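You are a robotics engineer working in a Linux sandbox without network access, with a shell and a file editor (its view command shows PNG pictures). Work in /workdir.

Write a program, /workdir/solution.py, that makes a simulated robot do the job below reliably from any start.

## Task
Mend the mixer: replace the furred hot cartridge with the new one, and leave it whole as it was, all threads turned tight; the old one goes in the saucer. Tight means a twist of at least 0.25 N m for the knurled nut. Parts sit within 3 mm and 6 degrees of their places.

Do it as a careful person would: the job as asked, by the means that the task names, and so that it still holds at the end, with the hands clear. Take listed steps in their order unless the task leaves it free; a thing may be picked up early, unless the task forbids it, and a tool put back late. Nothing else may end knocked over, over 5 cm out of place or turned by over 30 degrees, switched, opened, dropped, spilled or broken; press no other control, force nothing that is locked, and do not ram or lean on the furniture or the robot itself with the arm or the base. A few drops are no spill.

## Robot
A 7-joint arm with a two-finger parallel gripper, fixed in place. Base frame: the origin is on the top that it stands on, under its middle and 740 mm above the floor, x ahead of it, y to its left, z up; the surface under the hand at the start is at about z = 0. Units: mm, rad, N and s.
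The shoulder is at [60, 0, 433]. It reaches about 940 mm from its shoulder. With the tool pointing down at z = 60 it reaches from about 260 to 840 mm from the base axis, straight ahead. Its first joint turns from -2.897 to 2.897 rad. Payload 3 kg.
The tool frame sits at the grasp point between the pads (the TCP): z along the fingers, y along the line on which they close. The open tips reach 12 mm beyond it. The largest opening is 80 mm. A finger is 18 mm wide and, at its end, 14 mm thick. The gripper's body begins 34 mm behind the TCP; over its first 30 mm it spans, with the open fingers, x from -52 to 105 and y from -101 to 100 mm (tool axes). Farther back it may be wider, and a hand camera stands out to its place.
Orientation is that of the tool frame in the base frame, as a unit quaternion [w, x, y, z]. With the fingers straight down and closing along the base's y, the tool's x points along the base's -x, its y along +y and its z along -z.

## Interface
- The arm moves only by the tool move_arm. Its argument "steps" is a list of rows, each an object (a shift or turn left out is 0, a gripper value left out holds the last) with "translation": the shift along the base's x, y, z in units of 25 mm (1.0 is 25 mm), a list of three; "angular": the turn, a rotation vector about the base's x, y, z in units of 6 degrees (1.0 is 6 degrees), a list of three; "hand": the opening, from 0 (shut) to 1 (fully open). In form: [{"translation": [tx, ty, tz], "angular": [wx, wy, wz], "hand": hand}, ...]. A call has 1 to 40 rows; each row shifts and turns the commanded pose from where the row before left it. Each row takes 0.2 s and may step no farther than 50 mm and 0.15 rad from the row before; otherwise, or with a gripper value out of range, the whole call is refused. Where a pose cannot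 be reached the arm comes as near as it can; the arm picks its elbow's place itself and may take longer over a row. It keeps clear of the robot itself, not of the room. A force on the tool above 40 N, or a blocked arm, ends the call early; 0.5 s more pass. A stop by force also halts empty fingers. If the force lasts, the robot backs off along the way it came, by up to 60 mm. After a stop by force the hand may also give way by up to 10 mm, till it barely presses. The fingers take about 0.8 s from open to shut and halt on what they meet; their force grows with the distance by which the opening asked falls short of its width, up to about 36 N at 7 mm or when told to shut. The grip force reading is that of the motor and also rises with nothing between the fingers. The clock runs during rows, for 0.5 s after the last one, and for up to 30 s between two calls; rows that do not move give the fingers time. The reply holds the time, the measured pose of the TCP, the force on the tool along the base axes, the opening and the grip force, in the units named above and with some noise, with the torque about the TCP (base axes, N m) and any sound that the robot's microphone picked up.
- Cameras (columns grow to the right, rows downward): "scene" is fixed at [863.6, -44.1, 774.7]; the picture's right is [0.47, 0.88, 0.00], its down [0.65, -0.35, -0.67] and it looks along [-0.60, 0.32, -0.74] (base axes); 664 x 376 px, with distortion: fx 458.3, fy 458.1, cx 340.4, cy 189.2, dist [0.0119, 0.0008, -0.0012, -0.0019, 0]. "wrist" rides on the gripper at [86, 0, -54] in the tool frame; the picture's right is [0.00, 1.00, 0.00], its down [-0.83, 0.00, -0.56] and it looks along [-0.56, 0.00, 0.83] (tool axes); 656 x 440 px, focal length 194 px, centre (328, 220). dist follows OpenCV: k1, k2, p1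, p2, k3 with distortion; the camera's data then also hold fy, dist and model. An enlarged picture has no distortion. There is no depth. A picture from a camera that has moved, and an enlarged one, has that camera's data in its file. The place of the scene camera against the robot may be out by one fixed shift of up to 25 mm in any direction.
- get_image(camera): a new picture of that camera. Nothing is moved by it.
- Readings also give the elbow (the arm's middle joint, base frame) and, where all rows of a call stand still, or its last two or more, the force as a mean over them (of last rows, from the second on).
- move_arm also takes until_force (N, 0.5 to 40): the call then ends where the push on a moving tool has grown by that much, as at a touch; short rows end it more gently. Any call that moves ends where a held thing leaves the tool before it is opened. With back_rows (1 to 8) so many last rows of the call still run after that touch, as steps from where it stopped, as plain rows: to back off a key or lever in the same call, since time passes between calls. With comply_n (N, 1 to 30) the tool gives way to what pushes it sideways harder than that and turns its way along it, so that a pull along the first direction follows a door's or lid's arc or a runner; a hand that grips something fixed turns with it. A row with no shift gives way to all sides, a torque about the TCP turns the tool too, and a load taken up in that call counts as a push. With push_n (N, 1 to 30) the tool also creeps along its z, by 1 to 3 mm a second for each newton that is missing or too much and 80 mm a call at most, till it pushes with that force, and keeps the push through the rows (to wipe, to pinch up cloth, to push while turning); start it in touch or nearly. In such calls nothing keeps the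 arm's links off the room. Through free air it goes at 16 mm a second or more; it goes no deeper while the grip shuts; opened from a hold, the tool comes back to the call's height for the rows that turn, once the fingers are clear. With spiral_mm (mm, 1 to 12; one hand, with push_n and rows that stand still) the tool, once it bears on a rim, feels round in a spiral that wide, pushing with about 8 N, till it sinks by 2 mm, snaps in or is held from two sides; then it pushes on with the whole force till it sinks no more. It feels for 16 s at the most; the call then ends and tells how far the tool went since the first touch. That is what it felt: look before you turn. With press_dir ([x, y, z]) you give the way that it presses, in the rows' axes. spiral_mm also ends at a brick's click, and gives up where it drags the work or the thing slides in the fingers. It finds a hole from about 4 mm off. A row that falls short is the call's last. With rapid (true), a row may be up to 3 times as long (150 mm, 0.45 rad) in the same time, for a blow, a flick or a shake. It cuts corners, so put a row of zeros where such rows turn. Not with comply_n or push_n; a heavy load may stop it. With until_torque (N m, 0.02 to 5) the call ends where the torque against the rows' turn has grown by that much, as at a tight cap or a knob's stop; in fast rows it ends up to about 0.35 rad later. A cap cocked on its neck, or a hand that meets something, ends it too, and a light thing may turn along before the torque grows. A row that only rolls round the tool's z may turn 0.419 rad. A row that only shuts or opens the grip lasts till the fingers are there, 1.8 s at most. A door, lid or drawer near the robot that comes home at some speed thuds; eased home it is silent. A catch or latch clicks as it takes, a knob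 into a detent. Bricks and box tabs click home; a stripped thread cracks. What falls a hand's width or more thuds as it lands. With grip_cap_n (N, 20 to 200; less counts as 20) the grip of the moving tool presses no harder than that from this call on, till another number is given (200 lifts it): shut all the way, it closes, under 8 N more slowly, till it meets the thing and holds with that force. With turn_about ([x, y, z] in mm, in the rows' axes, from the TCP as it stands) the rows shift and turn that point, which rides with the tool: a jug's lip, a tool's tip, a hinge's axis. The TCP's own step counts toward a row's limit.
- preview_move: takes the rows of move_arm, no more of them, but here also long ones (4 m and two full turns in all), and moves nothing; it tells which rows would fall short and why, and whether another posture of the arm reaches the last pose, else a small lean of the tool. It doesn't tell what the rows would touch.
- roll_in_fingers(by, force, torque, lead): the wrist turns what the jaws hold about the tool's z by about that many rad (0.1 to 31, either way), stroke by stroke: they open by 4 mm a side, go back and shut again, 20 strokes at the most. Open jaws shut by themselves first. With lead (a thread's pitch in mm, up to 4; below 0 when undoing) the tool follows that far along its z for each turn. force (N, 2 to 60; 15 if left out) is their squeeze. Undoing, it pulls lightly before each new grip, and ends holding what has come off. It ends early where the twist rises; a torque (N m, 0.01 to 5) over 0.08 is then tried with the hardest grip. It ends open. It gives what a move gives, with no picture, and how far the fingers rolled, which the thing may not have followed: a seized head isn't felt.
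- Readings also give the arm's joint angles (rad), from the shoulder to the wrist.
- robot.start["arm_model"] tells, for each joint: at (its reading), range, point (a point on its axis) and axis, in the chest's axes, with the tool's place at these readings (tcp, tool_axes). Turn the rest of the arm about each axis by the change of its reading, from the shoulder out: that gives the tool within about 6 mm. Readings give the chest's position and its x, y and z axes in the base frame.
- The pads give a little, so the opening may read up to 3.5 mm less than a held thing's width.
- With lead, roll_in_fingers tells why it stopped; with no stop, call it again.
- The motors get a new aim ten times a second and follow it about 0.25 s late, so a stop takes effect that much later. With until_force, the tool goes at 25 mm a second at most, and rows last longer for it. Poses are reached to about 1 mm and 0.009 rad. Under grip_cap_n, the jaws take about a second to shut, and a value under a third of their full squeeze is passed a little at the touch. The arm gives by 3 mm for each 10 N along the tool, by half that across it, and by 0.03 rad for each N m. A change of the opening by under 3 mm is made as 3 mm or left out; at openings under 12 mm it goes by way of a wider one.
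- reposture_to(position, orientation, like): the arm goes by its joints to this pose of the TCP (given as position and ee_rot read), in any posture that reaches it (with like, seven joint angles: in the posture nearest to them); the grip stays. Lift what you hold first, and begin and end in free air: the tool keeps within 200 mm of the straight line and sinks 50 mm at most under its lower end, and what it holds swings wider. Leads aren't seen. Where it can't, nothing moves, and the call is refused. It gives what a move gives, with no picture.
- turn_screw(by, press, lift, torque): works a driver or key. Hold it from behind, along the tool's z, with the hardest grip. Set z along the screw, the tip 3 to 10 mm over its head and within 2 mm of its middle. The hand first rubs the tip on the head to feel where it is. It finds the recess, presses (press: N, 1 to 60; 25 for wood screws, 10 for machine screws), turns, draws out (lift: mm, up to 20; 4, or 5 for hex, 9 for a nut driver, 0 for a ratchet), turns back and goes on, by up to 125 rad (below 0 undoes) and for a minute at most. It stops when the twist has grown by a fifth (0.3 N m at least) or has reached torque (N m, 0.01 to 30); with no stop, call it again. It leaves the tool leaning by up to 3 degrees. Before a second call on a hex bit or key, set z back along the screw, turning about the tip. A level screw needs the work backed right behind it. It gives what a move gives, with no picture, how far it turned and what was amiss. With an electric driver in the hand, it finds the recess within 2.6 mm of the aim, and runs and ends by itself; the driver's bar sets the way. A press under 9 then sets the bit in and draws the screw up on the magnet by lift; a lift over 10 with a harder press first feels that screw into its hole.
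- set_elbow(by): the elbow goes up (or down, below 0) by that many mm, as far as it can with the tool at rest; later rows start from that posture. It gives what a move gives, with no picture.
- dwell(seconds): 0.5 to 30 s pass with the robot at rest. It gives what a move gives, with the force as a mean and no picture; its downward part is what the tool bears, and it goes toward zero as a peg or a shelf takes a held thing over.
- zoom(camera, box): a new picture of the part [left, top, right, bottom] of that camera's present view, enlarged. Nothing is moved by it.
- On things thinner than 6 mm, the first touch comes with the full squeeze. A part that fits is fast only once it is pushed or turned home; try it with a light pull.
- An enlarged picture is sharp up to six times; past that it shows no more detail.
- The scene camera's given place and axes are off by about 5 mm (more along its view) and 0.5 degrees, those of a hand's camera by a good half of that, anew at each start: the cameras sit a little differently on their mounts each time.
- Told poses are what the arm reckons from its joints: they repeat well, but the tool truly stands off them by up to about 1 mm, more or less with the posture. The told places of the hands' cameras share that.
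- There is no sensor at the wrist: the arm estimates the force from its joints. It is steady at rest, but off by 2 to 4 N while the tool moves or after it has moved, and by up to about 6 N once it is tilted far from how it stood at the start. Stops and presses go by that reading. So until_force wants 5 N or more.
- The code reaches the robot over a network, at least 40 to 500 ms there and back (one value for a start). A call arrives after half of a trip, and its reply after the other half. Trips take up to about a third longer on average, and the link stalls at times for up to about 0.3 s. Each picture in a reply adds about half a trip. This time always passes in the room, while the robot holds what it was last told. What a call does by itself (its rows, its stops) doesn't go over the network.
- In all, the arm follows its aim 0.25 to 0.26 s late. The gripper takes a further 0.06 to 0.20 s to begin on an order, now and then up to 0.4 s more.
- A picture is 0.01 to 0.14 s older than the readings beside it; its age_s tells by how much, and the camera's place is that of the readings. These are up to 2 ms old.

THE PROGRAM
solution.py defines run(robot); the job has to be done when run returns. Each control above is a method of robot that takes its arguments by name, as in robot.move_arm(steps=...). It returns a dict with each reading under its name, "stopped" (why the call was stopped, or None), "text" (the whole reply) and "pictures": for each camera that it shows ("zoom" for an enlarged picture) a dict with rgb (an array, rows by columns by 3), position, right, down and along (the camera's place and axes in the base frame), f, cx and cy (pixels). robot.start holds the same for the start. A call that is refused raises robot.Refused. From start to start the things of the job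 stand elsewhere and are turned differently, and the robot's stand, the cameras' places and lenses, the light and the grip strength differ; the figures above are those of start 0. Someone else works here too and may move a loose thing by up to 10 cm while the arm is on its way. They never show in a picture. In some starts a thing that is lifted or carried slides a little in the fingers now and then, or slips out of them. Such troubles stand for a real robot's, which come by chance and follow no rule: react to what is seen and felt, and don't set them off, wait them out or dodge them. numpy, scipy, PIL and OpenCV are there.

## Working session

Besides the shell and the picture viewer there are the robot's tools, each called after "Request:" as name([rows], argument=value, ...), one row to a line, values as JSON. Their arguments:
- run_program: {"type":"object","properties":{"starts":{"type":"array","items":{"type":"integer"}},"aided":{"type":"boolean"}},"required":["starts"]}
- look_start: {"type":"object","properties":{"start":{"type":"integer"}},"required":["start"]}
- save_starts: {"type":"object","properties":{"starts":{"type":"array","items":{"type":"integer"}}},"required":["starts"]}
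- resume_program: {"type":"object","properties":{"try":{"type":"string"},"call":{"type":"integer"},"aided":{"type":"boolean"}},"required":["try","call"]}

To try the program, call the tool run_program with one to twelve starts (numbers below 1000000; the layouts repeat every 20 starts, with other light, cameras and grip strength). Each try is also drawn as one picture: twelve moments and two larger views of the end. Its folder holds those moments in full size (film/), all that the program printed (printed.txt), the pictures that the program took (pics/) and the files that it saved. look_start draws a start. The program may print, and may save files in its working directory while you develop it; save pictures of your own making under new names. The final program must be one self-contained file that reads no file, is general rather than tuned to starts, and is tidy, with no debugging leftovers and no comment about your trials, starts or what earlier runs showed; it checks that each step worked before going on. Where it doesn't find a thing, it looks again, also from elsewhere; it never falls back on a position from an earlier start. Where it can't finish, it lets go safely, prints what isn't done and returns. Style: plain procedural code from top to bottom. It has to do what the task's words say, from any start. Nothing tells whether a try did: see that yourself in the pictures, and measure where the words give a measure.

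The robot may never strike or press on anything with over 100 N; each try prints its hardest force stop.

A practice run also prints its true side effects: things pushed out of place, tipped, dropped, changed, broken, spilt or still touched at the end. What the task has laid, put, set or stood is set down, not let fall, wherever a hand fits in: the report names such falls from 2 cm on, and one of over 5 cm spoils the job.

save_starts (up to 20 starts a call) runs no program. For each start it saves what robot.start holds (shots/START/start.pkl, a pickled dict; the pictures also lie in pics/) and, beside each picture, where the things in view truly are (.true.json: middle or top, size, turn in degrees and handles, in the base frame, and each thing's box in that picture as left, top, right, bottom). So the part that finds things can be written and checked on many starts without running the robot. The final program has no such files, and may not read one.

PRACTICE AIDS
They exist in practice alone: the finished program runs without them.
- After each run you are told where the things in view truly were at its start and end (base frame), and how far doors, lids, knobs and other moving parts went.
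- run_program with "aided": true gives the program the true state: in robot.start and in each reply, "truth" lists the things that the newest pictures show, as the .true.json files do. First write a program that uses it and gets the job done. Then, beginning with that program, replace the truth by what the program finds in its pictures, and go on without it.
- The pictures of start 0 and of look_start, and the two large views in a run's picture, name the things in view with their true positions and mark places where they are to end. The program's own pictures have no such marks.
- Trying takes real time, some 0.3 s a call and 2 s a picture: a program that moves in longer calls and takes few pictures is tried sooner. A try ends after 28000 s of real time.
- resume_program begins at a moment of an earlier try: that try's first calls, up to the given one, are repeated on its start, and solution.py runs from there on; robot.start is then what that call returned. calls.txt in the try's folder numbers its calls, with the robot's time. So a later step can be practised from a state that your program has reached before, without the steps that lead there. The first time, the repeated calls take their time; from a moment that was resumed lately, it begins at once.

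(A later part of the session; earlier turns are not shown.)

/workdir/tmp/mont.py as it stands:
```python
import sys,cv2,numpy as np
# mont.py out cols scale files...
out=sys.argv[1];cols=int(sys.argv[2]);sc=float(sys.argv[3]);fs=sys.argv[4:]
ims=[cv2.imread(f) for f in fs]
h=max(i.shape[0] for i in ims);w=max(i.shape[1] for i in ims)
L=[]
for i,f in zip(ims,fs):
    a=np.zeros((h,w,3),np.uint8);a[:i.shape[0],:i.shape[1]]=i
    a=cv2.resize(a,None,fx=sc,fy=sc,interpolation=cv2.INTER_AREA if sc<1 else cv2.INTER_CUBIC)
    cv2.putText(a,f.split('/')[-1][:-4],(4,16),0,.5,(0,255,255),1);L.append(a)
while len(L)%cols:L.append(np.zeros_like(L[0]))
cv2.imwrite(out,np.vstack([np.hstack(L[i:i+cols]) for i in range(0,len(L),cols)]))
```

```bash
cd /workdir && d=$(ls -d runs/*|tail -1); head -14 $d/printed.txt | cut -c1-250; python3 tmp/mont.py tmp/m.png 2 1 $(ls $d/pics/*zoom.png | tail -2)
```

```text
d: t300.6 p[622.1, 276.6, 189.6] yaw26.1 zt[0. 0.] F[-1.0, -1.9, -2.1] T[0.18, -0.09, 0.09] o35.2 g0.0 
go: t302.2 p[621.6, 276.6, 330.5] yaw26.1 zt[0.1 0. ] F[0.9, -0.4, -1.6] T[0.23, 0.13, 0.04] o35.2 g0.1 
go: t306.2 p[130.6, 329.0, 330.3] yaw78.2 zt[ 0.4 -0.1] F[0.0, -2.4, -0.8] T[0.21, -0.06, 0.05] o35.2 g0.0 
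[0.908, -0.567, 0.504, 2.852, 0.351, 0.831, -0.264] [-38.0, -61.1, 737.9]
el: t307.4 p[131.1, 329.2, 330.4] yaw78.2 zt[ 0.2 -0. ] F[1.6, -1.8, -1.8] T[0.19, 0.11, 0.1] o35.2 g0.1 out of reach, approached as far as the arm can: row 1
[1.056, -0.534, 0.339, 2.857, 0.232, 0.806, -0.176] [-9.9, -68.0, 745.0] e: [0.19, 0.11, 0.1]
opening: 35.2
gripper_force: 0.1
joint angles: [1.056, -0.534, 0.339, 2.857, 0.232, 0.806, -0.176]
elbow: [-9.9, -68.0, 745.0]
out of reach, approached as far as the arm can: row 1
chest position: [-0.1, 0.0, 433.1]
chest axes: [[1.0, 0.0, 0.0], [0.0, 1.0, 0.0], [0.0, 0.0, 1.0]]
go: t309.4 p[130.7, 329.2, 129.7] yaw78.1 zt[ 0.3 -0. ] F[0.4, -3.0, -0.5] T[0.33, 0.07, 0.09] o35.2 g0.1 
```

View /workdir/tmp/m.png

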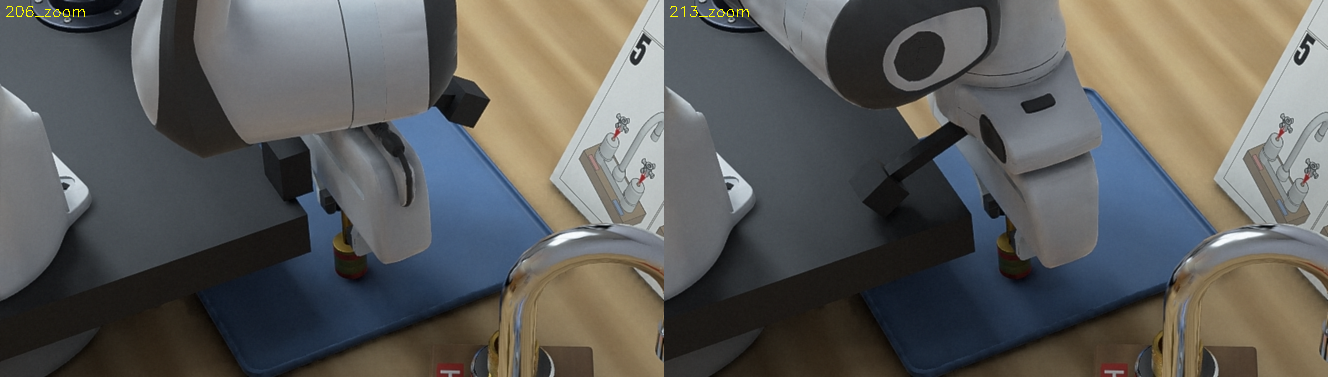

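```bash
cd /workdir && ls && wc -l src/* && ls runs
```

```text
pics
runs
shots
solution.py
src
start0
tmp
   58 src/a_head.py
  256 src/aided_main.py
   38 src/aided_vision.py
  134 src/b_motion.py
  486 total
002_start16
003_start16
004_start16
005_start16
006_start16
007_start16
008_start16
009_start16
010_start16
011_start16
012_start16
013_start16
014_start16
015_start16
016_start0
017_start0
018_start0
```

```bash
cd /workdir && cat src/a_head.py src/b_motion.py
```

```text
"""Replace the hot cartridge of the mixer tap. Units: mm, degrees, N."""
from types import SimpleNamespace

import cv2
import numpy as np
from scipy.optimize import least_squares
from scipy.spatial.transform import Rotation

SHOULDER = np.array([60.0, 0.0])
STEM_TOP = 122.0
SEAT_TOP = 80.0
COLD_VALVE = (150.0, 0.0)
NUT_PITCH = 1.45

# seat: height of the foot when fitted; grip: TCP above the foot; width: between the pads.
BUTTON = SimpleNamespace(name="index button", radius=9.5, height=13, seat=123, grip=14.8, width=19)
HEAD = SimpleNamespace(name="cross head", radius=29, height=24, seat=100, grip=13.5, width=58)
SHROUD = SimpleNamespace(name="shroud", radius=25, height=42, seat=58, grip=34, width=50)
NUT = SimpleNamespace(name="knurled nut", radius=20.5, height=24, seat=69, grip=21.5, width=41)
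OLD = SimpleNamespace(name="old cartridge", radius=12, height=60, seat=62, grip=54, width=9)
NEW = SimpleNamespace(name="new cartridge", radius=12, height=60, seat=62, grip=52, width=9)


class Trouble(Exception):
    """A step that could not be done."""


# ---------------------------------------------------------------- geometry

def spin(yaw):
    return Rotation.from_euler("z", yaw, degrees=True).as_matrix()


def azimuth(point):
    return np.degrees(np.arctan2(point[1] - SHOULDER[1], point[0] - SHOULDER[0]))


def reach(point):
    return np.linalg.norm(np.asarray(point)[:2] - SHOULDER)


def polar(distance, angle):
    return SHOULDER + distance * spin(angle)[:2, 0]


def wrap(angle, period=360.0):
    return (angle + period / 2) % period - period / 2


def tool_axes(yaw, lean=(0.0, 0.0)):
    """Fingers down, turned by yaw; lean is the horizontal way, in degrees, that they point."""
    tilt = Rotation.from_rotvec([lean[1], -lean[0], 0.0], degrees=True).as_matrix()
    return tilt @ spin(yaw) @ np.diag([-1.0, 1.0, -1.0])


def on_mixer(job, x, y):
    """A place given from the hot valve, x toward the cold one and y along the spout."""
    return job.hot + spin(job.mixer_yaw)[:2, :2] @ [x, y]


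# ---------------------------------------------------------------- moving

def note_reply(job, reply):
    job.reply = reply
    job.tcp = np.array(reply["position"], float)
    job.axes = Rotation.from_quat(np.roll(reply["ee_rot"], -1)).as_matrix()
    return reply


def follow(job, poses, opening=None, rest=0, **limits):
    """Run the tool through (position, axes) poses; returns why it stopped early, or None."""
    rows = []
    for position, axes in poses:
        turn = Rotation.from_matrix(axes @ job.aim_axes.T).as_rotvec(degrees=True)
        rows.append({"translation": ((position - job.aim) / 25).tolist(), "angular": (turn / 6).tolist()})
        job.aim, job.aim_axes = np.array(position, float), axes
    rows += [{} for _ in range(rest)]
    if opening is not None:
        rows[0]["hand"] = opening / 80
    for first in range(0, len(rows), 40):
        stopped = note_reply(job, job.robot.move_arm(steps=rows[first:first + 40], **limits))["stopped"]
        if stopped:
            break
    if stopped or "push_n" in limits:
        job.aim, job.aim_axes = job.tcp, job.axes
        job.yaw += wrap(np.degrees(np.arctan2(-job.axes[0, 1], job.axes[1, 1])) - job.yaw)
    elif np.linalg.norm(job.tcp - job.aim) < 2 and abs(job.reply["wrist_force"][2]) < 4:
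        job.aim = job.aim + 0.3 * (job.tcp - job.aim)
    return stopped


def move(job, position, yaw=None, lean=(0.0, 0.0), step=25.0, **options):
    """Straight move."""
    job.yaw = job.yaw if yaw is None else yaw
    shift = np.asarray(position, float) - job.aim
    turn = Rotation.from_matrix(tool_axes(job.yaw, lean) @ job.aim_axes.T).as_rotvec()
    count = int(max(np.linalg.norm(shift) / step, np.linalg.norm(turn) / 0.14)) + 1
    poses = [(job.aim + shift * share, Rotation.from_rotvec(turn * share).as_matrix() @ job.aim_axes)
             for share in np.arange(1, count + 1) / count]
    return follow(job, poses, **options)


def set_opening(job, opening):
    return note_reply(job, job.robot.move_arm(steps=[{"hand": min(opening, 80) / 80}]))["opening"]


def holds(job, part):
    return part.width - 3.5 < job.reply["opening"] < part.width + 1.5


# ---------------------------------------------------------------- keeping clear

def hand_points(opening, part=None):
    """Points on the underside of the hand and of what it holds, in the tool frame."""
    def patch(xs, ys, z):
        return [(x, y, z) for x in xs for y in ys]
    sides = np.array([-1, 1])
    points = patch((-9, 9), np.outer(sides, opening / 2 + np.array([0, 14])).ravel(), 12)
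    points += patch((-11, 11), sides * (opening / 2 + 27), -14)
    points += patch((-30, 0, 30), np.linspace(-101, 101, 13), -34)
    points += patch((50, 70, 88, 105), (-18, 0, 18), -34)
    points += patch((-52,), (-17, 0, 17), -46)
    if part:
        points += [(*spin(angle)[:2, 0] * part.radius, part.grip) for angle in range(0, 360, 45)]
    return np.array(points, float)


def box_distance(points, low, high):
    outside = np.maximum(low - points, points - high)
    return np.linalg.norm(np.maximum(outside, 0), axis=-1) + np.minimum(outside.max(axis=-1), 0)


def clearance(job, points, skip=None):
    """How far each point stays from the stand, the mixer, the loose things and the room."""
    flat = points[..., :2]
    solids = [(box_distance(flat, np.array([-195, -140]), np.array([153, 207])), 100),
              (np.linalg.norm(flat - [-165, 160], axis=-1) - 30, 1000)]
    if job.hot is not None:
        local = (flat - job.hot) @ spin(job.mixer_yaw)[:2, :2]
        solids += [(box_distance(local, np.array([-45, -45]), np.array([195, 45])), 28),
                   (box_distance(local, np.array([0, 0]), np.array([150, 0])) - 27, 58),
                   (np.linalg.norm(local, axis=-1) - 29, job.stack_top),
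                   (np.linalg.norm(local - COLD_VALVE, axis=-1) - 29, 136),
                   (box_distance(local, np.array([75, 0]), np.array([75, 100])) - 12, 248)]
    if job.saucer is not None:
        solids.append((np.linalg.norm(flat - job.saucer, axis=-1) - 70, 24))
    if job.room is not None:
        solids.append((map_value(job.room, flat), 270))
    solids += [(np.linalg.norm(flat - place.foot[:2], axis=-1) - place.part.radius, place.foot[2] + place.part.height)
               for place in job.places.values() if place.part is not skip]
    return np.min([np.maximum(sideways, points[..., 2] - top) for sideways, top in solids], axis=0)


def best_yaw(job, position, opening, wanted, step=5, lean=(0.0, 0.0), skip=None):
    """The yaw near the wanted one that keeps the hand clear at this place, and its clearance."""
    facing = azimuth(position)
    yaws = np.arange(wanted - 720, wanted + 720, step)
    yaws = yaws[(yaws > facing - 108) & (yaws < facing + 198)]
    hand = hand_points(opening)
    gaps = clearance(job, position + np.array([hand @ tool_axes(yaw, lean).T for yaw in yaws]), skip).min(axis=1)
    best = np.argmax(np.minimum(gaps, 15) + 0.1 * np.minimum(gaps, 40) - 0.025 * np.abs(yaws - wanted))
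    return yaws[best], gaps[best]


def travel(job, position, yaw, opening=None, part=None):
    """Up, round the shoulder at the lowest clear height, and down; returns why it stopped, or None."""
    start, position = job.aim, np.asarray(position, float)
    swing = wrap(azimuth(position) - azimuth(start))
    length = np.hypot(np.radians(swing) * max(reach(start), reach(position)), reach(position) - reach(start))
    shares = np.linspace(0, 1, int(max(length / 30, abs(yaw - job.yaw) / 7)) + 2)
    track = [(polar(reach(start) + share * (reach(position) - reach(start)), azimuth(start) + share * swing),
              tool_axes(job.yaw + share * (yaw - job.yaw))) for share in shares]
    hand = hand_points(max(job.reply["opening"], opening or 0), part)
    swept = np.array([hand @ axes.T + [*place, 0] for place, axes in track])
    cruise = max(start[2], position[2])
    while cruise < 360:
        gaps = clearance(job, swept + [0, 0, cruise], part).min(axis=1)
        if gaps.min() >= min(14, max(min(gaps[0], gaps[-1]) - 2, 6)):
            break
        cruise += 10
    rise = np.linspace(start[2], cruise, int((cruise - start[2]) / 30) + 2)
    fall = np.linspace(cruise, position[2], int((cruise - position[2]) / 25) + 2)
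    poses = [(np.array([*start[:2], z]), track[0][1]) for z in [*rise[1:], cruise]]
    poses += [(np.array([*place, cruise]), axes) for place, axes in track[1:]]
    poses += [(np.array([*position[:2], z]), track[-1][1]) for z in fall]
    job.yaw, before = yaw, job.yaw
    stopped = follow(job, poses, opening)
    if stopped:
        done = np.argmin([np.linalg.norm(place - job.tcp[:2]) for place, _ in track])
        guess = before + shares[done] * (yaw - before)
        job.yaw = guess + wrap(job.yaw - guess)
    return stopped
```

```bash
cd /workdir && cat src/aided_vision.py src/aided_main.py
```

```text
# ---- aided stubs
import pickle
DATA = []
TRUE = {"index button": "hot index button", "cross head": "cross head", "shroud": "chrome shroud", "knurled nut": "knurled nut",
        "old cartridge": "furred hot cartridge", "new cartridge": "new cartridge"}


def keep(job, tag, reply, cam):
    pic = dict(reply["pictures"][cam])
    n = len(DATA); DATA.append(tag)
    pic["rgb"] = cv2.imencode(".png", pic["rgb"])[1]
    pickle.dump(dict(tag=tag, pic=pic, tcp=job.tcp, axes=job.axes, opening=job.reply["opening"], truth=reply.get("truth"), t=job.reply["time_s"]), open(f"d{n:03d}_{tag}.pkl", "wb"))
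    job.truth = reply.get("truth")


def wide(job, tag):
    keep(job, tag, job.robot.get_image(camera="wrist"), "wrist")


def close(job, tag, point, half):
    d = job.axes.T @ (np.asarray(point, float) - job.tcp) - [86, 0, -54]
    z = d @ [-.564, 0, .826]
    u, v, h = 328 + 193.6 * d[1] / z, 220 + 193.6 * (d @ [-.826, 0, -.564]) / z, half * 193.6 / z
    keep(job, tag, job.robot.zoom(camera="wrist", box=[max(u - h, 0), max(v - h, 0), min(u + h, 655), min(v + h, 439)]), "zoom")


def true_thing(job, part, truth=None):
    found = [t for t in (truth or job.truth) if t["name"] == TRUE[part.name]]
    cold = [t for t in (truth or job.truth) if t["name"] == "cold index button"]
    coldxy = cold[0]["centre"][:2] if cold else on_mixer(job, 150, 0)
    found = [t for t in found if np.linalg.norm(np.subtract(t["centre"][:2], coldxy)) > 15]
    return found[0] if found else None


def map_value(grid, flat):
    return 999


def report(job, tag, part):
    t = true_thing(job, part, job.reply.get("truth"))
    s = "unseen"
    if t:
        s = f"inhand {np.round(job.axes.T @ (np.array(t['centre']) - job.tcp), 1)} tilt {t['tilt']} at {t['centre']}"
    extra = [l[:110] for l in job.reply["text"].split("\n") if l.startswith(("heard", "stopped", "stops"))]
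    print(f"  {job.reply['time_s']:.0f} {part.name} {tag} z{job.tcp[2]:.1f} o{job.reply['opening']} {s} {extra or ''}")


def find_mixer(job, tag=None):
    wide(job, "mix")
    m = [t for t in job.truth if t["name"] == "spare mixer tap"][0]
    job.mixer_yaw = m["yaw"]
    job.hot = np.array(m["centre"][:2]) + spin(m["yaw"])[:2, :2] @ [-75, -23.7]


def go_hot(job, z, opening=None, part=None, offset=0):
    return travel(job, [*job.hot, z], job.mixer_yaw + offset, opening, part)


def lost(job, part):
    report(job, "LOST", part)
    note_reply(job, job.robot.dwell(seconds=2))
    move(job, job.aim + [0, 0, max(0, 230 - job.aim[2])], opening=80)
    wide(job, "lost")
    keep(job, "lostscene", job.robot.get_image(camera="scene"), "scene")
    print("LOST ->", true_thing(job, part))
    t = true_thing(job, part)
    if not t or t["tilt"] > 10 or t["foot_top_z"][0] > 6:
        raise Trouble("lost")
    job.places[part.name] = SimpleNamespace(part=part, foot=np.array([*t["centre"][:2], t["foot_top_z"][0]]), yaw=t["yaw"])


def pick(job, part):
    for attempt in range(4):
        place = job.places[part.name]
        opening = min(part.width + 22, 80)
        yaw, gap = best_yaw(job, place.foot + [0, 0, part.grip], opening, place.yaw if part is HEAD else job.mixer_yaw, 90 if part is HEAD else 5, skip=part)
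        travel(job, place.foot + [0, 0, 170], yaw, 80)
        close(job, "far_" + part.name[:3], place.foot, 150)
        move(job, place.foot + [0, 0, part.grip + 70])
        move(job, place.foot + [0, 0, part.grip + 38], until_force=10)
        close(job, "hover_" + part.name[:3], place.foot + [0, 0, part.height / 2], 45)
        wide(job, "hoverwide")
        t = true_thing(job, part)
        foot = np.array([*t["centre"][:2], t["foot_top_z"][0]])
        moved = np.linalg.norm(foot - place.foot)
        place.foot, place.yaw = foot, t["yaw"]
        if moved > 6:
            print("MOVED", part.name, round(moved), t)
            continue
        move(job, foot + [0, 0, part.grip + 38], opening=opening)
        if move(job, foot + [0, 0, part.grip], until_force=10):
            print("BLOCKED", part.name, job.tcp, gap)
        set_opening(job, 0)
        report(job, f"picked yaw{yaw - job.mixer_yaw:.0f} gap{gap:.0f}", part)
        if holds(job, part):
            del job.places[part.name]
            return
        set_opening(job, opening)
        move(job, job.aim + [0, 0, 60])
    raise Trouble("pick")


def park(job, part, spot):
    yaw, gap = best_yaw(job, np.array([*spot, part.grip]), part.width + 16, job.mixer_yaw)
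    travel(job, [*spot, part.grip + 25], yaw, part=part)
    if not holds(job, part):
        return lost(job, part)
    close(job, "held_" + part.name[:3], job.tcp + [0, 0, part.height / 2 - part.grip], 45)
    report(job, "carried", part)
    move(job, [*spot, part.grip - 6], step=3, until_force=6)
    report(job, "down", part)
    set_opening(job, part.width + 16)
    job.places[part.name] = SimpleNamespace(part=part, foot=np.array([*spot, 0.]), yaw=yaw)
    move(job, [*spot, part.grip + 40])


def grip_fitted(job, part, offset=0):
    go_hot(job, 175, 80)
    close(job, "stack_" + part.name[:3], [*job.hot, 70], 60)
    find_mixer(job)
    move(job, [*job.hot, 165], job.mixer_yaw + offset, opening=min(80, part.width + 20))
    if move(job, [*job.hot, part.seat + part.grip], until_force=10):
        print("BLOCKED", part.name, job.tcp)
    set_opening(job, 0)
    report(job, "gripped", part)


def stroke_range(job):
    return max(-35, azimuth(job.hot) - 112 - job.mixer_yaw), 42


def lift_off(job, part, top):
    move(job, [*job.hot, job.aim[2] + 6], step=2)
    move(job, [*job.hot, top + 8 + part.grip], step=12)
    job.stack_top = top
    report(job, "lifted", part)


def unscrew(job):
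    low, high = stroke_range(job)
    grip_fitted(job, NUT)
    z, turned = NUT.seat + NUT.grip, 0
    start = 0
    while turned < 1800:
        z += (high - start) / 360 * NUT_PITCH
        turned += high - start
        move(job, [*job.hot, z], job.mixer_yaw + high, rest=2)
        if turned > 900:
            f0, z0 = job.reply["wrist_force"][2], job.tcp[2]
            move(job, [*job.hot, z + 3.5], rest=3)
            print(f"    pull at {turned:.0f}: dz {job.tcp[2] - z0:.1f} df {job.reply['wrist_force'][2] - f0:.1f}")
            if job.tcp[2] - z0 > 2.0 and job.reply["wrist_force"][2] - f0 > -5:
                return
            move(job, [*job.hot, z])
        set_opening(job, 52)
        move(job, [*job.hot, z], job.mixer_yaw + low)
        set_opening(job, 0)
        start = low
    raise Trouble("nut")


def fit(job, part, entry, offset=0):
    for attempt in range(3):
        pick(job, part)
        stopped = move(job, job.aim + [0, 0, 25], step=12)
        close(job, "held_" + part.name[:3], job.tcp + [0, 0, part.height / 2 - part.grip], 45)
        report(job, "raised", part)
        if holds(job, part):
            go_hot(job, entry + 12 + part.grip, part=part)
        if holds(job, part):
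            close(job, "over_" + part.name[:3], job.tcp + [0, 0, -part.grip], 60)
            find_mixer(job)
            report(job, "over", part)
            move(job, [*job.hot, entry + 4 + part.grip], job.mixer_yaw + offset)
            move(job, [*job.hot, part.seat + part.grip - (8 if part is BUTTON else 4)], step=3, until_force=16 if part is BUTTON else 12)
            report(job, "in", part)
            if holds(job, part):
                return
        lost(job, part)
    raise Trouble("fit")


def screw_on(job):
    low, high = stroke_range(job)
    z, turned = job.tcp[2] - 0.5, 0
    while turned < 1700:
        z = max(z - (high - low) / 360 * NUT_PITCH, NUT.seat + NUT.grip - 1)
        stopped = move(job, [*job.hot, z], job.mixer_yaw + low, until_torque=0.35, rest=2)
        turned += job.mixer_yaw + high - job.yaw
        if stopped:
            print(f"    torque stop at {turned:.0f}", job.reply["ft_torque"], job.tcp)
        set_opening(job, 52)
        move(job, [*job.hot, z], job.mixer_yaw + high)
        if stopped:
            r = note_reply(job, job.robot.roll_in_fingers(by=0.9, force=40, torque=0.35, lead=NUT_PITCH))
            job.aim, job.aim_axes = job.tcp, job.axes
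            print("    roll", [l for l in r["text"].split("\n") if l.startswith(("fingers", "strokes", "stopped", "heard"))])
            move(job, [*job.hot, z], job.mixer_yaw + high)
            if "torque asked" in r["text"]:
                report(job, "tight", NUT)
                return
        set_opening(job, 0)
    raise Trouble("tighten")


def run(robot):
    job = SimpleNamespace(robot=robot, hot=None, saucer=None, room=None, places={}, stack_top=136, yaw=0.0)
    note_reply(job, robot.start)
    job.aim, job.aim_axes = job.tcp, job.axes
    try:
        main(job)
    except Trouble as e:
        print("TROUBLE", e)


def main(job):
    robot = job.robot
    travel(job, [*polar(370, azimuth(job.tcp)), 480], azimuth(job.tcp), 80)
    wide(job, "survey0")
    if not [t for t in job.truth if t["name"] == "spare mixer tap"]:
        job.truth = robot.start["truth"]
    find_mixer(job)
    az = azimuth(job.hot)
    travel(job, [*polar(370, az), 480], az)
    wide(job, "survey1")
    everything = {t["name"]: t for t in robot.start["truth"] + job.truth}
    job.saucer = np.array(everything["mixer scrap"]["top"][:2])
    if "new cartridge" not in everything:
        travel(job, [*polar(300, az + 40), 400], az + 40)
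        wide(job, "survey2")
        everything.update({t["name"]: t for t in job.truth})
    job.places[NEW.name] = SimpleNamespace(part=NEW, foot=np.array([*everything["new cartridge"]["centre"][:2], 4.]), yaw=0)
    for z, off, shift in ((240, 0, 0), (175, -20, 0), (175, 42, 0), (155, 0, 0)):
        go_hot(job, z, offset=off)
        close(job, "cal", [*job.hot, 130], 25)
        if z == 240:
            close(job, "calcold", [*on_mixer(job, 150, 0), 130], 25)
            close(job, "calboard", [*on_mixer(job, 60, 0), 40], 130)
    table = everything["mixer scrap"]["yaw"]
    grid = np.array([(x, y) for x in range(-300, 800, 10) for y in range(-400, 800, 10)], float)
    depth = grid @ spin(table)[:2, 1]
    far = np.linalg.norm(grid - SHOULDER, axis=1)
    ok = (depth > -60) & (depth < job.hot @ spin(table)[:2, 1] + 60) & (far > 330) & (far < 620) & (grid @ spin(table)[:2, 0] > 200)
    ok &= clearance(job, np.c_[grid, 0 * far]) > 85
    ok &= np.linalg.norm(grid - job.places[NEW.name].foot[:2], axis=1) > 150
    spots = []
    for k in range(4):
        best = np.argmin(np.where(ok, np.linalg.norm(grid - on_mixer(job, -40, 0), axis=1), 1e9))
        spots.append(grid[best]); ok &= np.linalg.norm(grid - grid[best], axis=1) > 105
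    print("spots", np.array(spots).tolist())
    for part, top in ((BUTTON, 124), (HEAD, 122), (SHROUD, 122)):
        grip_fitted(job, part)
        lift_off(job, part, top)
        park(job, part, spots.pop())
    unscrew(job)
    lift_off(job, NUT, 122)
    park(job, NUT, spots.pop())
    grip_fitted(job, OLD)
    lift_off(job, OLD, 80)
    out = (job.saucer - SHOULDER) / reach(job.saucer)
    target = job.saucer - out * np.clip(reach(job.saucer) - 750, 0, 26)
    angle = np.clip((reach(target) - 760) / 4.4, 0, 25)
    lean = out * angle
    down = tool_axes(0, lean)[:, 2]
    end = np.array([*target, 5 + 12 * np.sin(np.radians(angle))]) - down * OLD.grip
    yaw, gap = best_yaw(job, end, 25, azimuth(target), lean=lean)
    above = np.array([*polar(min(reach(end), 740), azimuth(end)), 190])
    travel(job, above, yaw, part=OLD)
    if not holds(job, OLD):
        lost(job, OLD)
    close(job, "saucer", [*job.saucer, 20], 130)
    move(job, end + [0, 0, 60], lean=lean, until_force=10)
    report(job, f"lean {angle:.0f} gap {gap:.0f} miss {np.round(job.tcp - end, 1)}", OLD)
    move(job, end - [0, 0, 5], lean=lean, step=3, until_force=6)
    report(job, f"miss {np.round(job.tcp - end, 1)}", OLD)
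    keep(job, "saucerscene", robot.get_image(camera="scene"), "scene")
    set_opening(job, 35)
    move(job, end - down * 40, lean=lean)
    move(job, above)
    close(job, "saucerdone", [*job.saucer, 20], 130)
    print("old:", true_thing(job, OLD), [t["top"] for t in job.truth if t["name"] == "mixer scrap"], job.saucer)
    for part, entry in ((NEW, SEAT_TOP), (NUT, STEM_TOP), (SHROUD, STEM_TOP), (HEAD, STEM_TOP), (BUTTON, 124)):
        fit(job, part, entry, 42 if part is NUT else 0)
        if part is NUT:
            screw_on(job)
        set_opening(job, part.width + 18)
        job.stack_top = max(122, part.seat + part.height)
        move(job, [*job.hot, 175])
        move(job, [*job.hot, 175], job.mixer_yaw, opening=80)
        close(job, "done_" + part.name[:3], [*job.hot, 90], 50)
        report(job, "done", part)
    move(job, [*job.hot, 260])
```

View /workdir/start0/pics/000_scene.png

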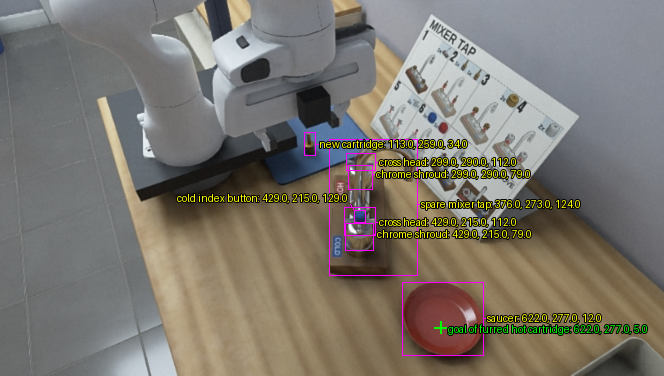

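```bash
cd /workdir && ls runs/016_start0 && cat runs/016_start0/printed.txt | head -60; cat tmp/mont.py tmp/lib0.py; nproc; free -g
```

```text
calls.txt
d000_survey0.pkl
d001_mix.pkl
d002_survey1.pkl
d003_cal.pkl
d004_calcold.pkl
d005_calboard.pkl
d006_cal.pkl
d007_cal.pkl
d008_cal.pkl
d009_stack_ind.pkl
d010_mix.pkl
d011_held_ind.pkl
d012_stack_cro.pkl
d013_mix.pkl
d014_held_cro.pkl
d015_stack_shr.pkl
d016_mix.pkl
d017_held_shr.pkl
d018_stack_knu.pkl
d019_mix.pkl
d020_held_knu.pkl
d021_stack_old.pkl
d022_mix.pkl
d023_saucer.pkl
d024_saucerscene.pkl
d025_saucerdone.pkl
d026_far_new.pkl
d027_hover_new.pkl
d028_hoverwide.pkl
d029_far_new.pkl
d030_hover_new.pkl
d031_hoverwide.pkl
d032_far_new.pkl
d033_hover_new.pkl
d034_hoverwide.pkl
d035_far_new.pkl
d036_hover_new.pkl
d037_hoverwide.pkl
film
film.png
pics
printed.txt
solution.py
spots [[380.0, 90.0], [490.0, 80.0], [390.0, -20.0], [590.0, 120.0]]
  29 index button gripped z137.5 o17.6 inhand [ 1.  -0.4  8.5] tilt 0 at [298.0, 290.0, 129.0] ['heard: pop']
  32 index button lifted z147.0 o17.6 inhand [ 0.6 -0.1  8. ] tilt 0 at [298.0, 290.0, 139.0] 
  38 index button carried z40.0 o17.6 inhand [ 0.5 -0.2  9. ] tilt 0 at [590.0, 120.0, 31.0] 
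  42 index button down z15.5 o17.6 inhand [ 0.2 -0.8  8.5] tilt 0 at [590.0, 120.0, 7.0] ['stopped in row 11: the force on the tool changed by as much as was asked; the commanded pose now lies on the r']
  56 cross head gripped z113.3 o57.2 inhand [-0.  -1.   1.3] tilt 0 at [298.0, 289.0, 112.0] 
  59 cross head lifted z143.6 o57.2 inhand [-0.3  0.1  1.6] tilt 0 at [298.0, 289.0, 142.0] 
  65 cross head carried z38.3 o57.2 inhand [ 0.3 -0.3  1.3] tilt 0 at [389.0, -20.0, 37.0] 
  68 cross head down z13.5 o57.6 inhand [0.4 0.  1.5] tilt 0 at [390.0, -20.0, 12.0] ['stopped in row 11: the force on the tool changed by as much as was asked; the commanded pose now lies on the r']
  84 shroud gripped z91.6 o49.2 inhand [-0.3 -0.9 12.6] tilt 0 at [298.0, 289.0, 79.0] 
  87 shroud lifted z164.1 o49.2 inhand [-0.1 -0.3 13.1] tilt 0 at [298.0, 289.0, 151.0] 
  93 shroud carried z59.7 o49.2 inhand [-0.7 -0.4 12.7] tilt 0 at [491.0, 79.0, 47.0] 
  96 shroud down z33.8 o49.2 inhand [-0.6 -0.7 12.8] tilt 0 at [490.0, 79.0, 21.0] ['stopped in row 11: the force on the tool changed by as much as was asked; the commanded pose now lies on the r']
  111 knurled nut gripped z90.3 o40.4 inhand [ 0.3 -0.7  9.3] tilt 0 at [298.0, 290.0, 81.0] 
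    pull at 923: dz 0.7 df -7.4
    pull at 996: dz 0.0 df -9.8
    pull at 1070: dz 0.2 df -5.6
    pull at 1143: dz 4.3 df -1.9
  256 knurled nut lifted z151.8 o40.4 inhand [ 0.3 -0.   8.8] tilt 0 at [298.0, 289.0, 143.0] 
  262 knurled nut carried z46.4 o40.4 inhand [ 0.6 -0.1  8.4] tilt 0 at [379.0, 90.0, 38.0] 
  265 knurled nut down z20.4 o40.4 inhand [0.2 0.1 8.4] tilt 0 at [380.0, 90.0, 12.0] ['stopped in row 11: the force on the tool changed by as much as was asked; the commanded pose now lies on the r']
  278 old cartridge gripped z116.1 o8.0 inhand [-0.3 -0.5 24.1] tilt 0 at [298.0, 289.0, 92.0] 
  281 old cartridge lifted z141.8 o8.0 inhand [ 0.9 -0.5 23.8] tilt 0 at [297.0, 289.0, 118.0] 
  290 old cartridge lean 0 gap 23 miss [-0.3  0.  59.9] z118.9 o8.0 inhand [ 0.7  0.3 24.9] tilt 0 at [621.0, 277.0, 94.0] 
  295 old cartridge miss [0.1 0.1 0.7] z59.7 o8.0 inhand [ 1.   0.4 24.7] tilt 0 at [621.0, 277.0, 35.0] ['stopped in row 22: the force on the tool changed by as much as was asked; the commanded pose now lies on the r']
old: {'name': 'furred hot cartridge', 'centre': [621.0, 277.0, 35.0], 'size': [24.0, 24.0, 60.0], 'yaw': 26.0, 'tilt': 0, 'foot_top_z': [5.0, 65.0]} [[622.0, 277.0, 5.0]] [622. 277.]
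  314 new cartridge picked yaw275 gap2 z278.2 o0.0 inhand [ -7.6  -2.  244.2] tilt 0 at [113.0, 259.0, 34.0] 
  327 new cartridge picked yaw275 gap2 z277.5 o0.0 inhand [ -8.2  -1.9 243.5] tilt 0 at [113.0, 259.0, 34.0] 
  340 new cartridge picked yaw275 gap2 z277.9 o0.0 inhand [ -6.7  -1.5 243.9] tilt 0 at [113.0, 259.0, 34.0] 
  354 new cartridge picked yaw275 gap2 z277.9 o0.0 inhand [ -7.7  -3.5 243.9] tilt 0 at [113.0, 259.0, 34.0] 
TROUBLE pick
import sys,cv2,numpy as np
# mont.py out cols scale files...
out=sys.argv[1];cols=int(sys.argv[2]);sc=float(sys.argv[3]);fs=sys.argv[4:]
ims=[cv2.imread(f) for f in fs]
h=max(i.shape[0] for i in ims);w=max(i.shape[1] for i in ims)
L=[]
for i,f in zip(ims,fs):
    a=np.zeros((h,w,3),np.uint8);a[:i.shape[0],:i.shape[1]]=i
    a=cv2.resize(a,None,fx=sc,fy=sc,interpolation=cv2.INTER_AREA if sc<1 else cv2.INTER_CUBIC)
    cv2.putText(a,f.split('/')[-1][:-4],(4,16),0,.5,(0,255,255),1);L.append(a)
while len(L)%cols:L.append(np.zeros_like(L[0]))
cv2.imwrite(out,np.vstack([np.hstack(L[i:i+cols]) for i in range(0,len(L),cols)]))
import numpy as np
from scipy.spatial.transform import Rotation as Rot
S={}
def Rof(r):
    w,x,y,z=r['ee_rot'];return Rot.from_quat([x,y,z,w]).as_matrix()
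def down(yaw):
    return Rot.from_euler('z',yaw,degrees=True).as_matrix()@np.diag([-1.,1,-1])
def yawof(R): return np.degrees(np.arctan2(-R[0,1],R[1,1]))
def show(tag,r):
    S['r']=r
    R=Rof(r)
    extra=[l for l in r['text'].split('\n') if not l.startswith(('time_s','position','ee_rot','wrist_force','ft_torque','opening','gripper_force','joint angles','elbow','chest','joints allow','mean force'))]
    print(f"{tag}: t{r['time_s']} p{r['position']} yaw{yawof(R):.1f} zt{np.round(np.degrees(R[:2,2]),1)} F{r['wrist_force']} T{r['ft_torque']} o{r['opening']} g{r['gripper_force']} {' | '.join(extra)[:130]}")
    return r
def begin(robot):
    S['robot']=robot;S['r']=robot.start
    S['p']=np.array(robot.start['position'],float);S['R']=Rof(robot.start)
def go(p=None,yaw=None,R=None,hand=None,step=30,astep=.14,still=0,tag='go',**kw):
    p=S['p'] if p is None else np.array(p,float)
    if yaw is not None:R=down(yaw)
    if R is None:R=S['R']
    d=p-S['p'];w=Rot.from_matrix(R@S['R'].T).as_rotvec()
    n=max(1,int(np.ceil(np.linalg.norm(d)/step)),int(np.ceil(np.linalg.norm(w)/astep)))
    row={'translation':list(d/n/25),'angular':list(np.degrees(w)/n/6)}
    if hand is not None:row['hand']=hand/80
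    r=S['robot'].move_arm(steps=[row]*n+[{'translation':[0,0,0]}]*still,**kw)
    S['p']=p;S['R']=R
    if r['stopped']:S['p']=np.array(r['position']);S['R']=Rof(r)
    return show(tag,r)
def sync():
    S['p']=np.array(S['r']['position']);S['R']=Rof(S['r'])
def grip(o,**kw):
    return show('grip',S['robot'].move_arm(steps=[{'hand':o/80}],**kw))
def thing(n,r=None):
    return [t for t in (r or S['r'])['truth'] if t['name']==n]
def proj(c,P):
    d=np.array(P,float)-c['position'];z=d@c['along']
    return np.array([c['cx']+c['f']*(d@c['right'])/z,c['cy']+c['f']*(d@c['down'])/z]),z
def zoomat(cam,P,half):
    if cam=='scene':
        if 'sc' not in S:S['sc']=S['robot'].get_image(camera='scene')['pictures']['scene']
        c=S['sc']
    if cam=='wrist':
        R=Rof(S['r']);c=dict(position=np.array(S['r']['position'])+R@[86,0,-54],right=R@[0,1,0],down=R@[-.826,0,-.564],along=R@[-.564,0,.826],f=193.6,cx=328,cy=220)
    u,z=proj(c,P);h=half*c['f']/z
    r=S['robot'].zoom(camera=cam,box=[float(u[0]-h),float(u[1]-h),float(u[0]+h),float(u[1]+h)])
    return r
def tr(r):
    for t in r.get('truth',[]):
        if t['name'] not in('mixer tap leaflet','mixer scrap','cold index button'):print('     ',t['name'],t.get('centre'),t['size'],t['yaw'],t.get('tilt'),t.get('foot_top_z'))
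2
               total        used        free      shared  buff/cache   available
Mem:               3           0           3           0           0           3
Swap:              0           0           0
```

```bash
cd /workdir && cat > tmp/dump.py <<'E'
import sys,pickle,cv2,glob,os,numpy as np
# dump.py run pattern... -> tmp/d/<run>_<name>.png
os.makedirs('tmp/d',exist_ok=True)
def load(f):
    d=pickle.load(open(f,'rb'));d['pic']['rgb']=cv2.imdecode(d['pic']['rgb'],1);return d
if __name__=='__main__':
    for f in sys.argv[1:]:
        d=load(f);o='tmp/d/'+f.split('/')[-2][:3]+'_'+os.path.basename(f)[:-4]+'.png'
        cv2.imwrite(o,d['pic']['rgb'][...,::-1]);print(o)
E
python tmp/mont.py tmp/m.png 2 1 $(python tmp/dump.py runs/016_start0/d00{0,2,3,4,5,6}*.pkl)
```

```text
(no output)
```

View /workdir/tmp/m.png

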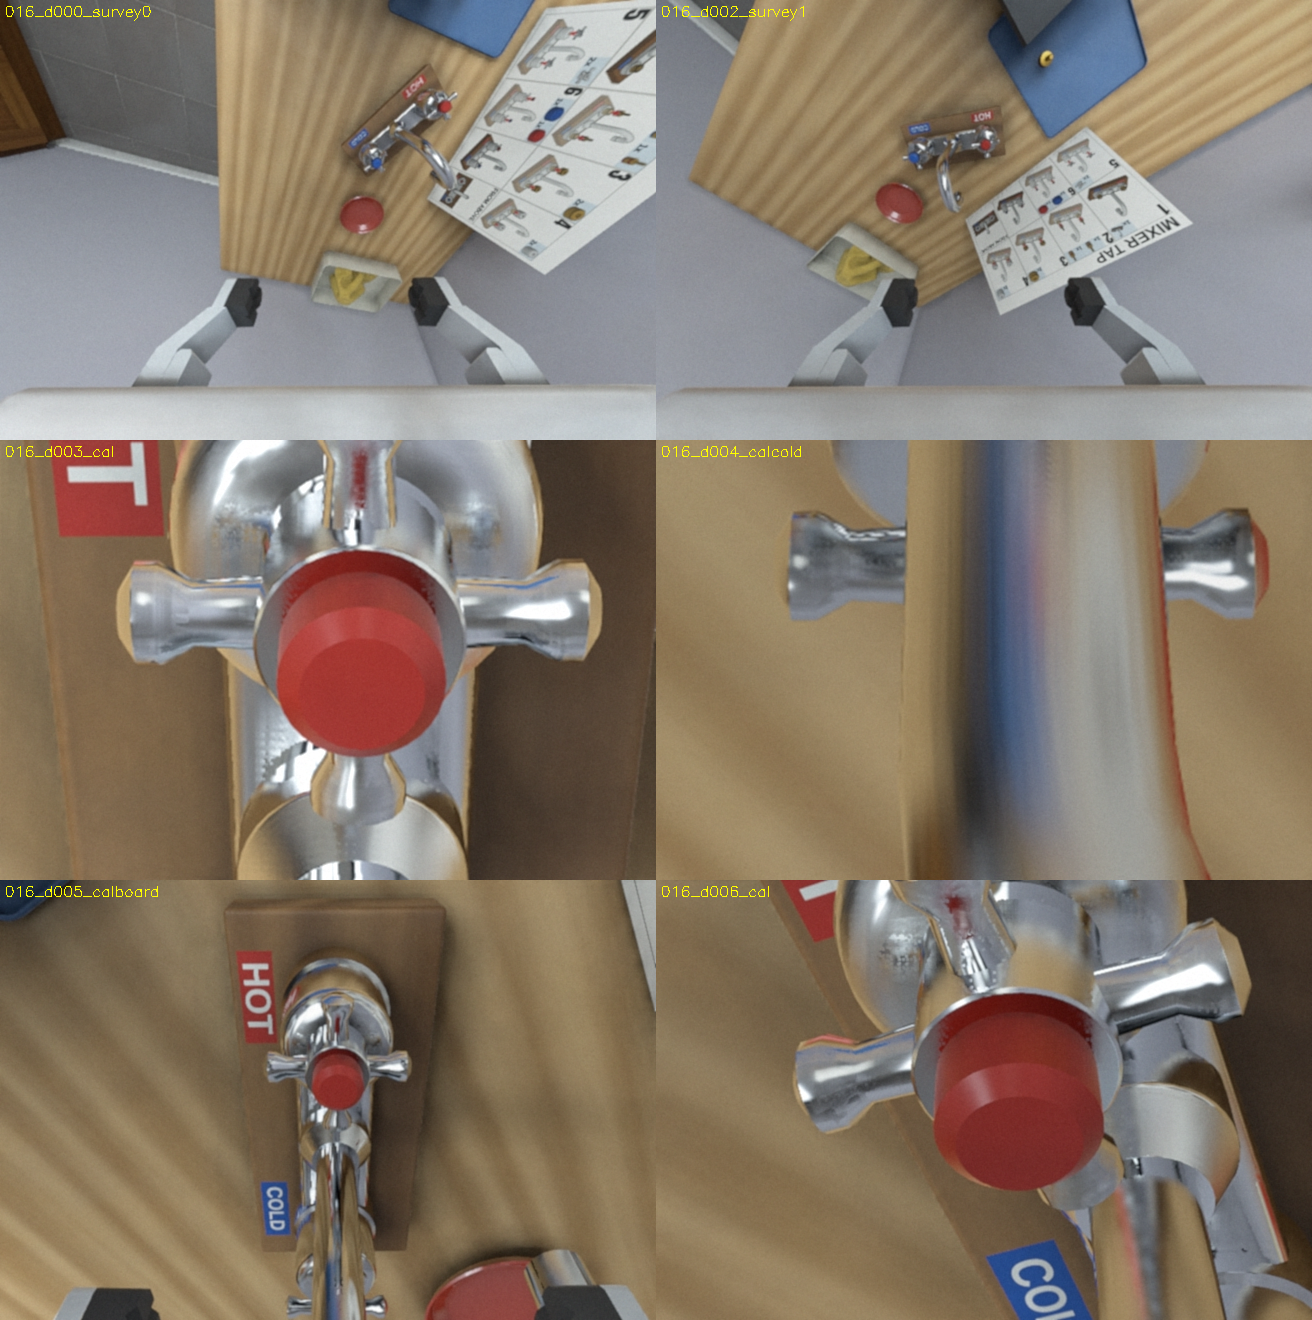

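```bash
cd /workdir && python tmp/mont.py tmp/m.png 3 .75 $(python tmp/dump.py runs/016_start0/d0{09,10,11,12,14,15,17,18,20,21,23,25}*.pkl)
```

```text
(no output)
```

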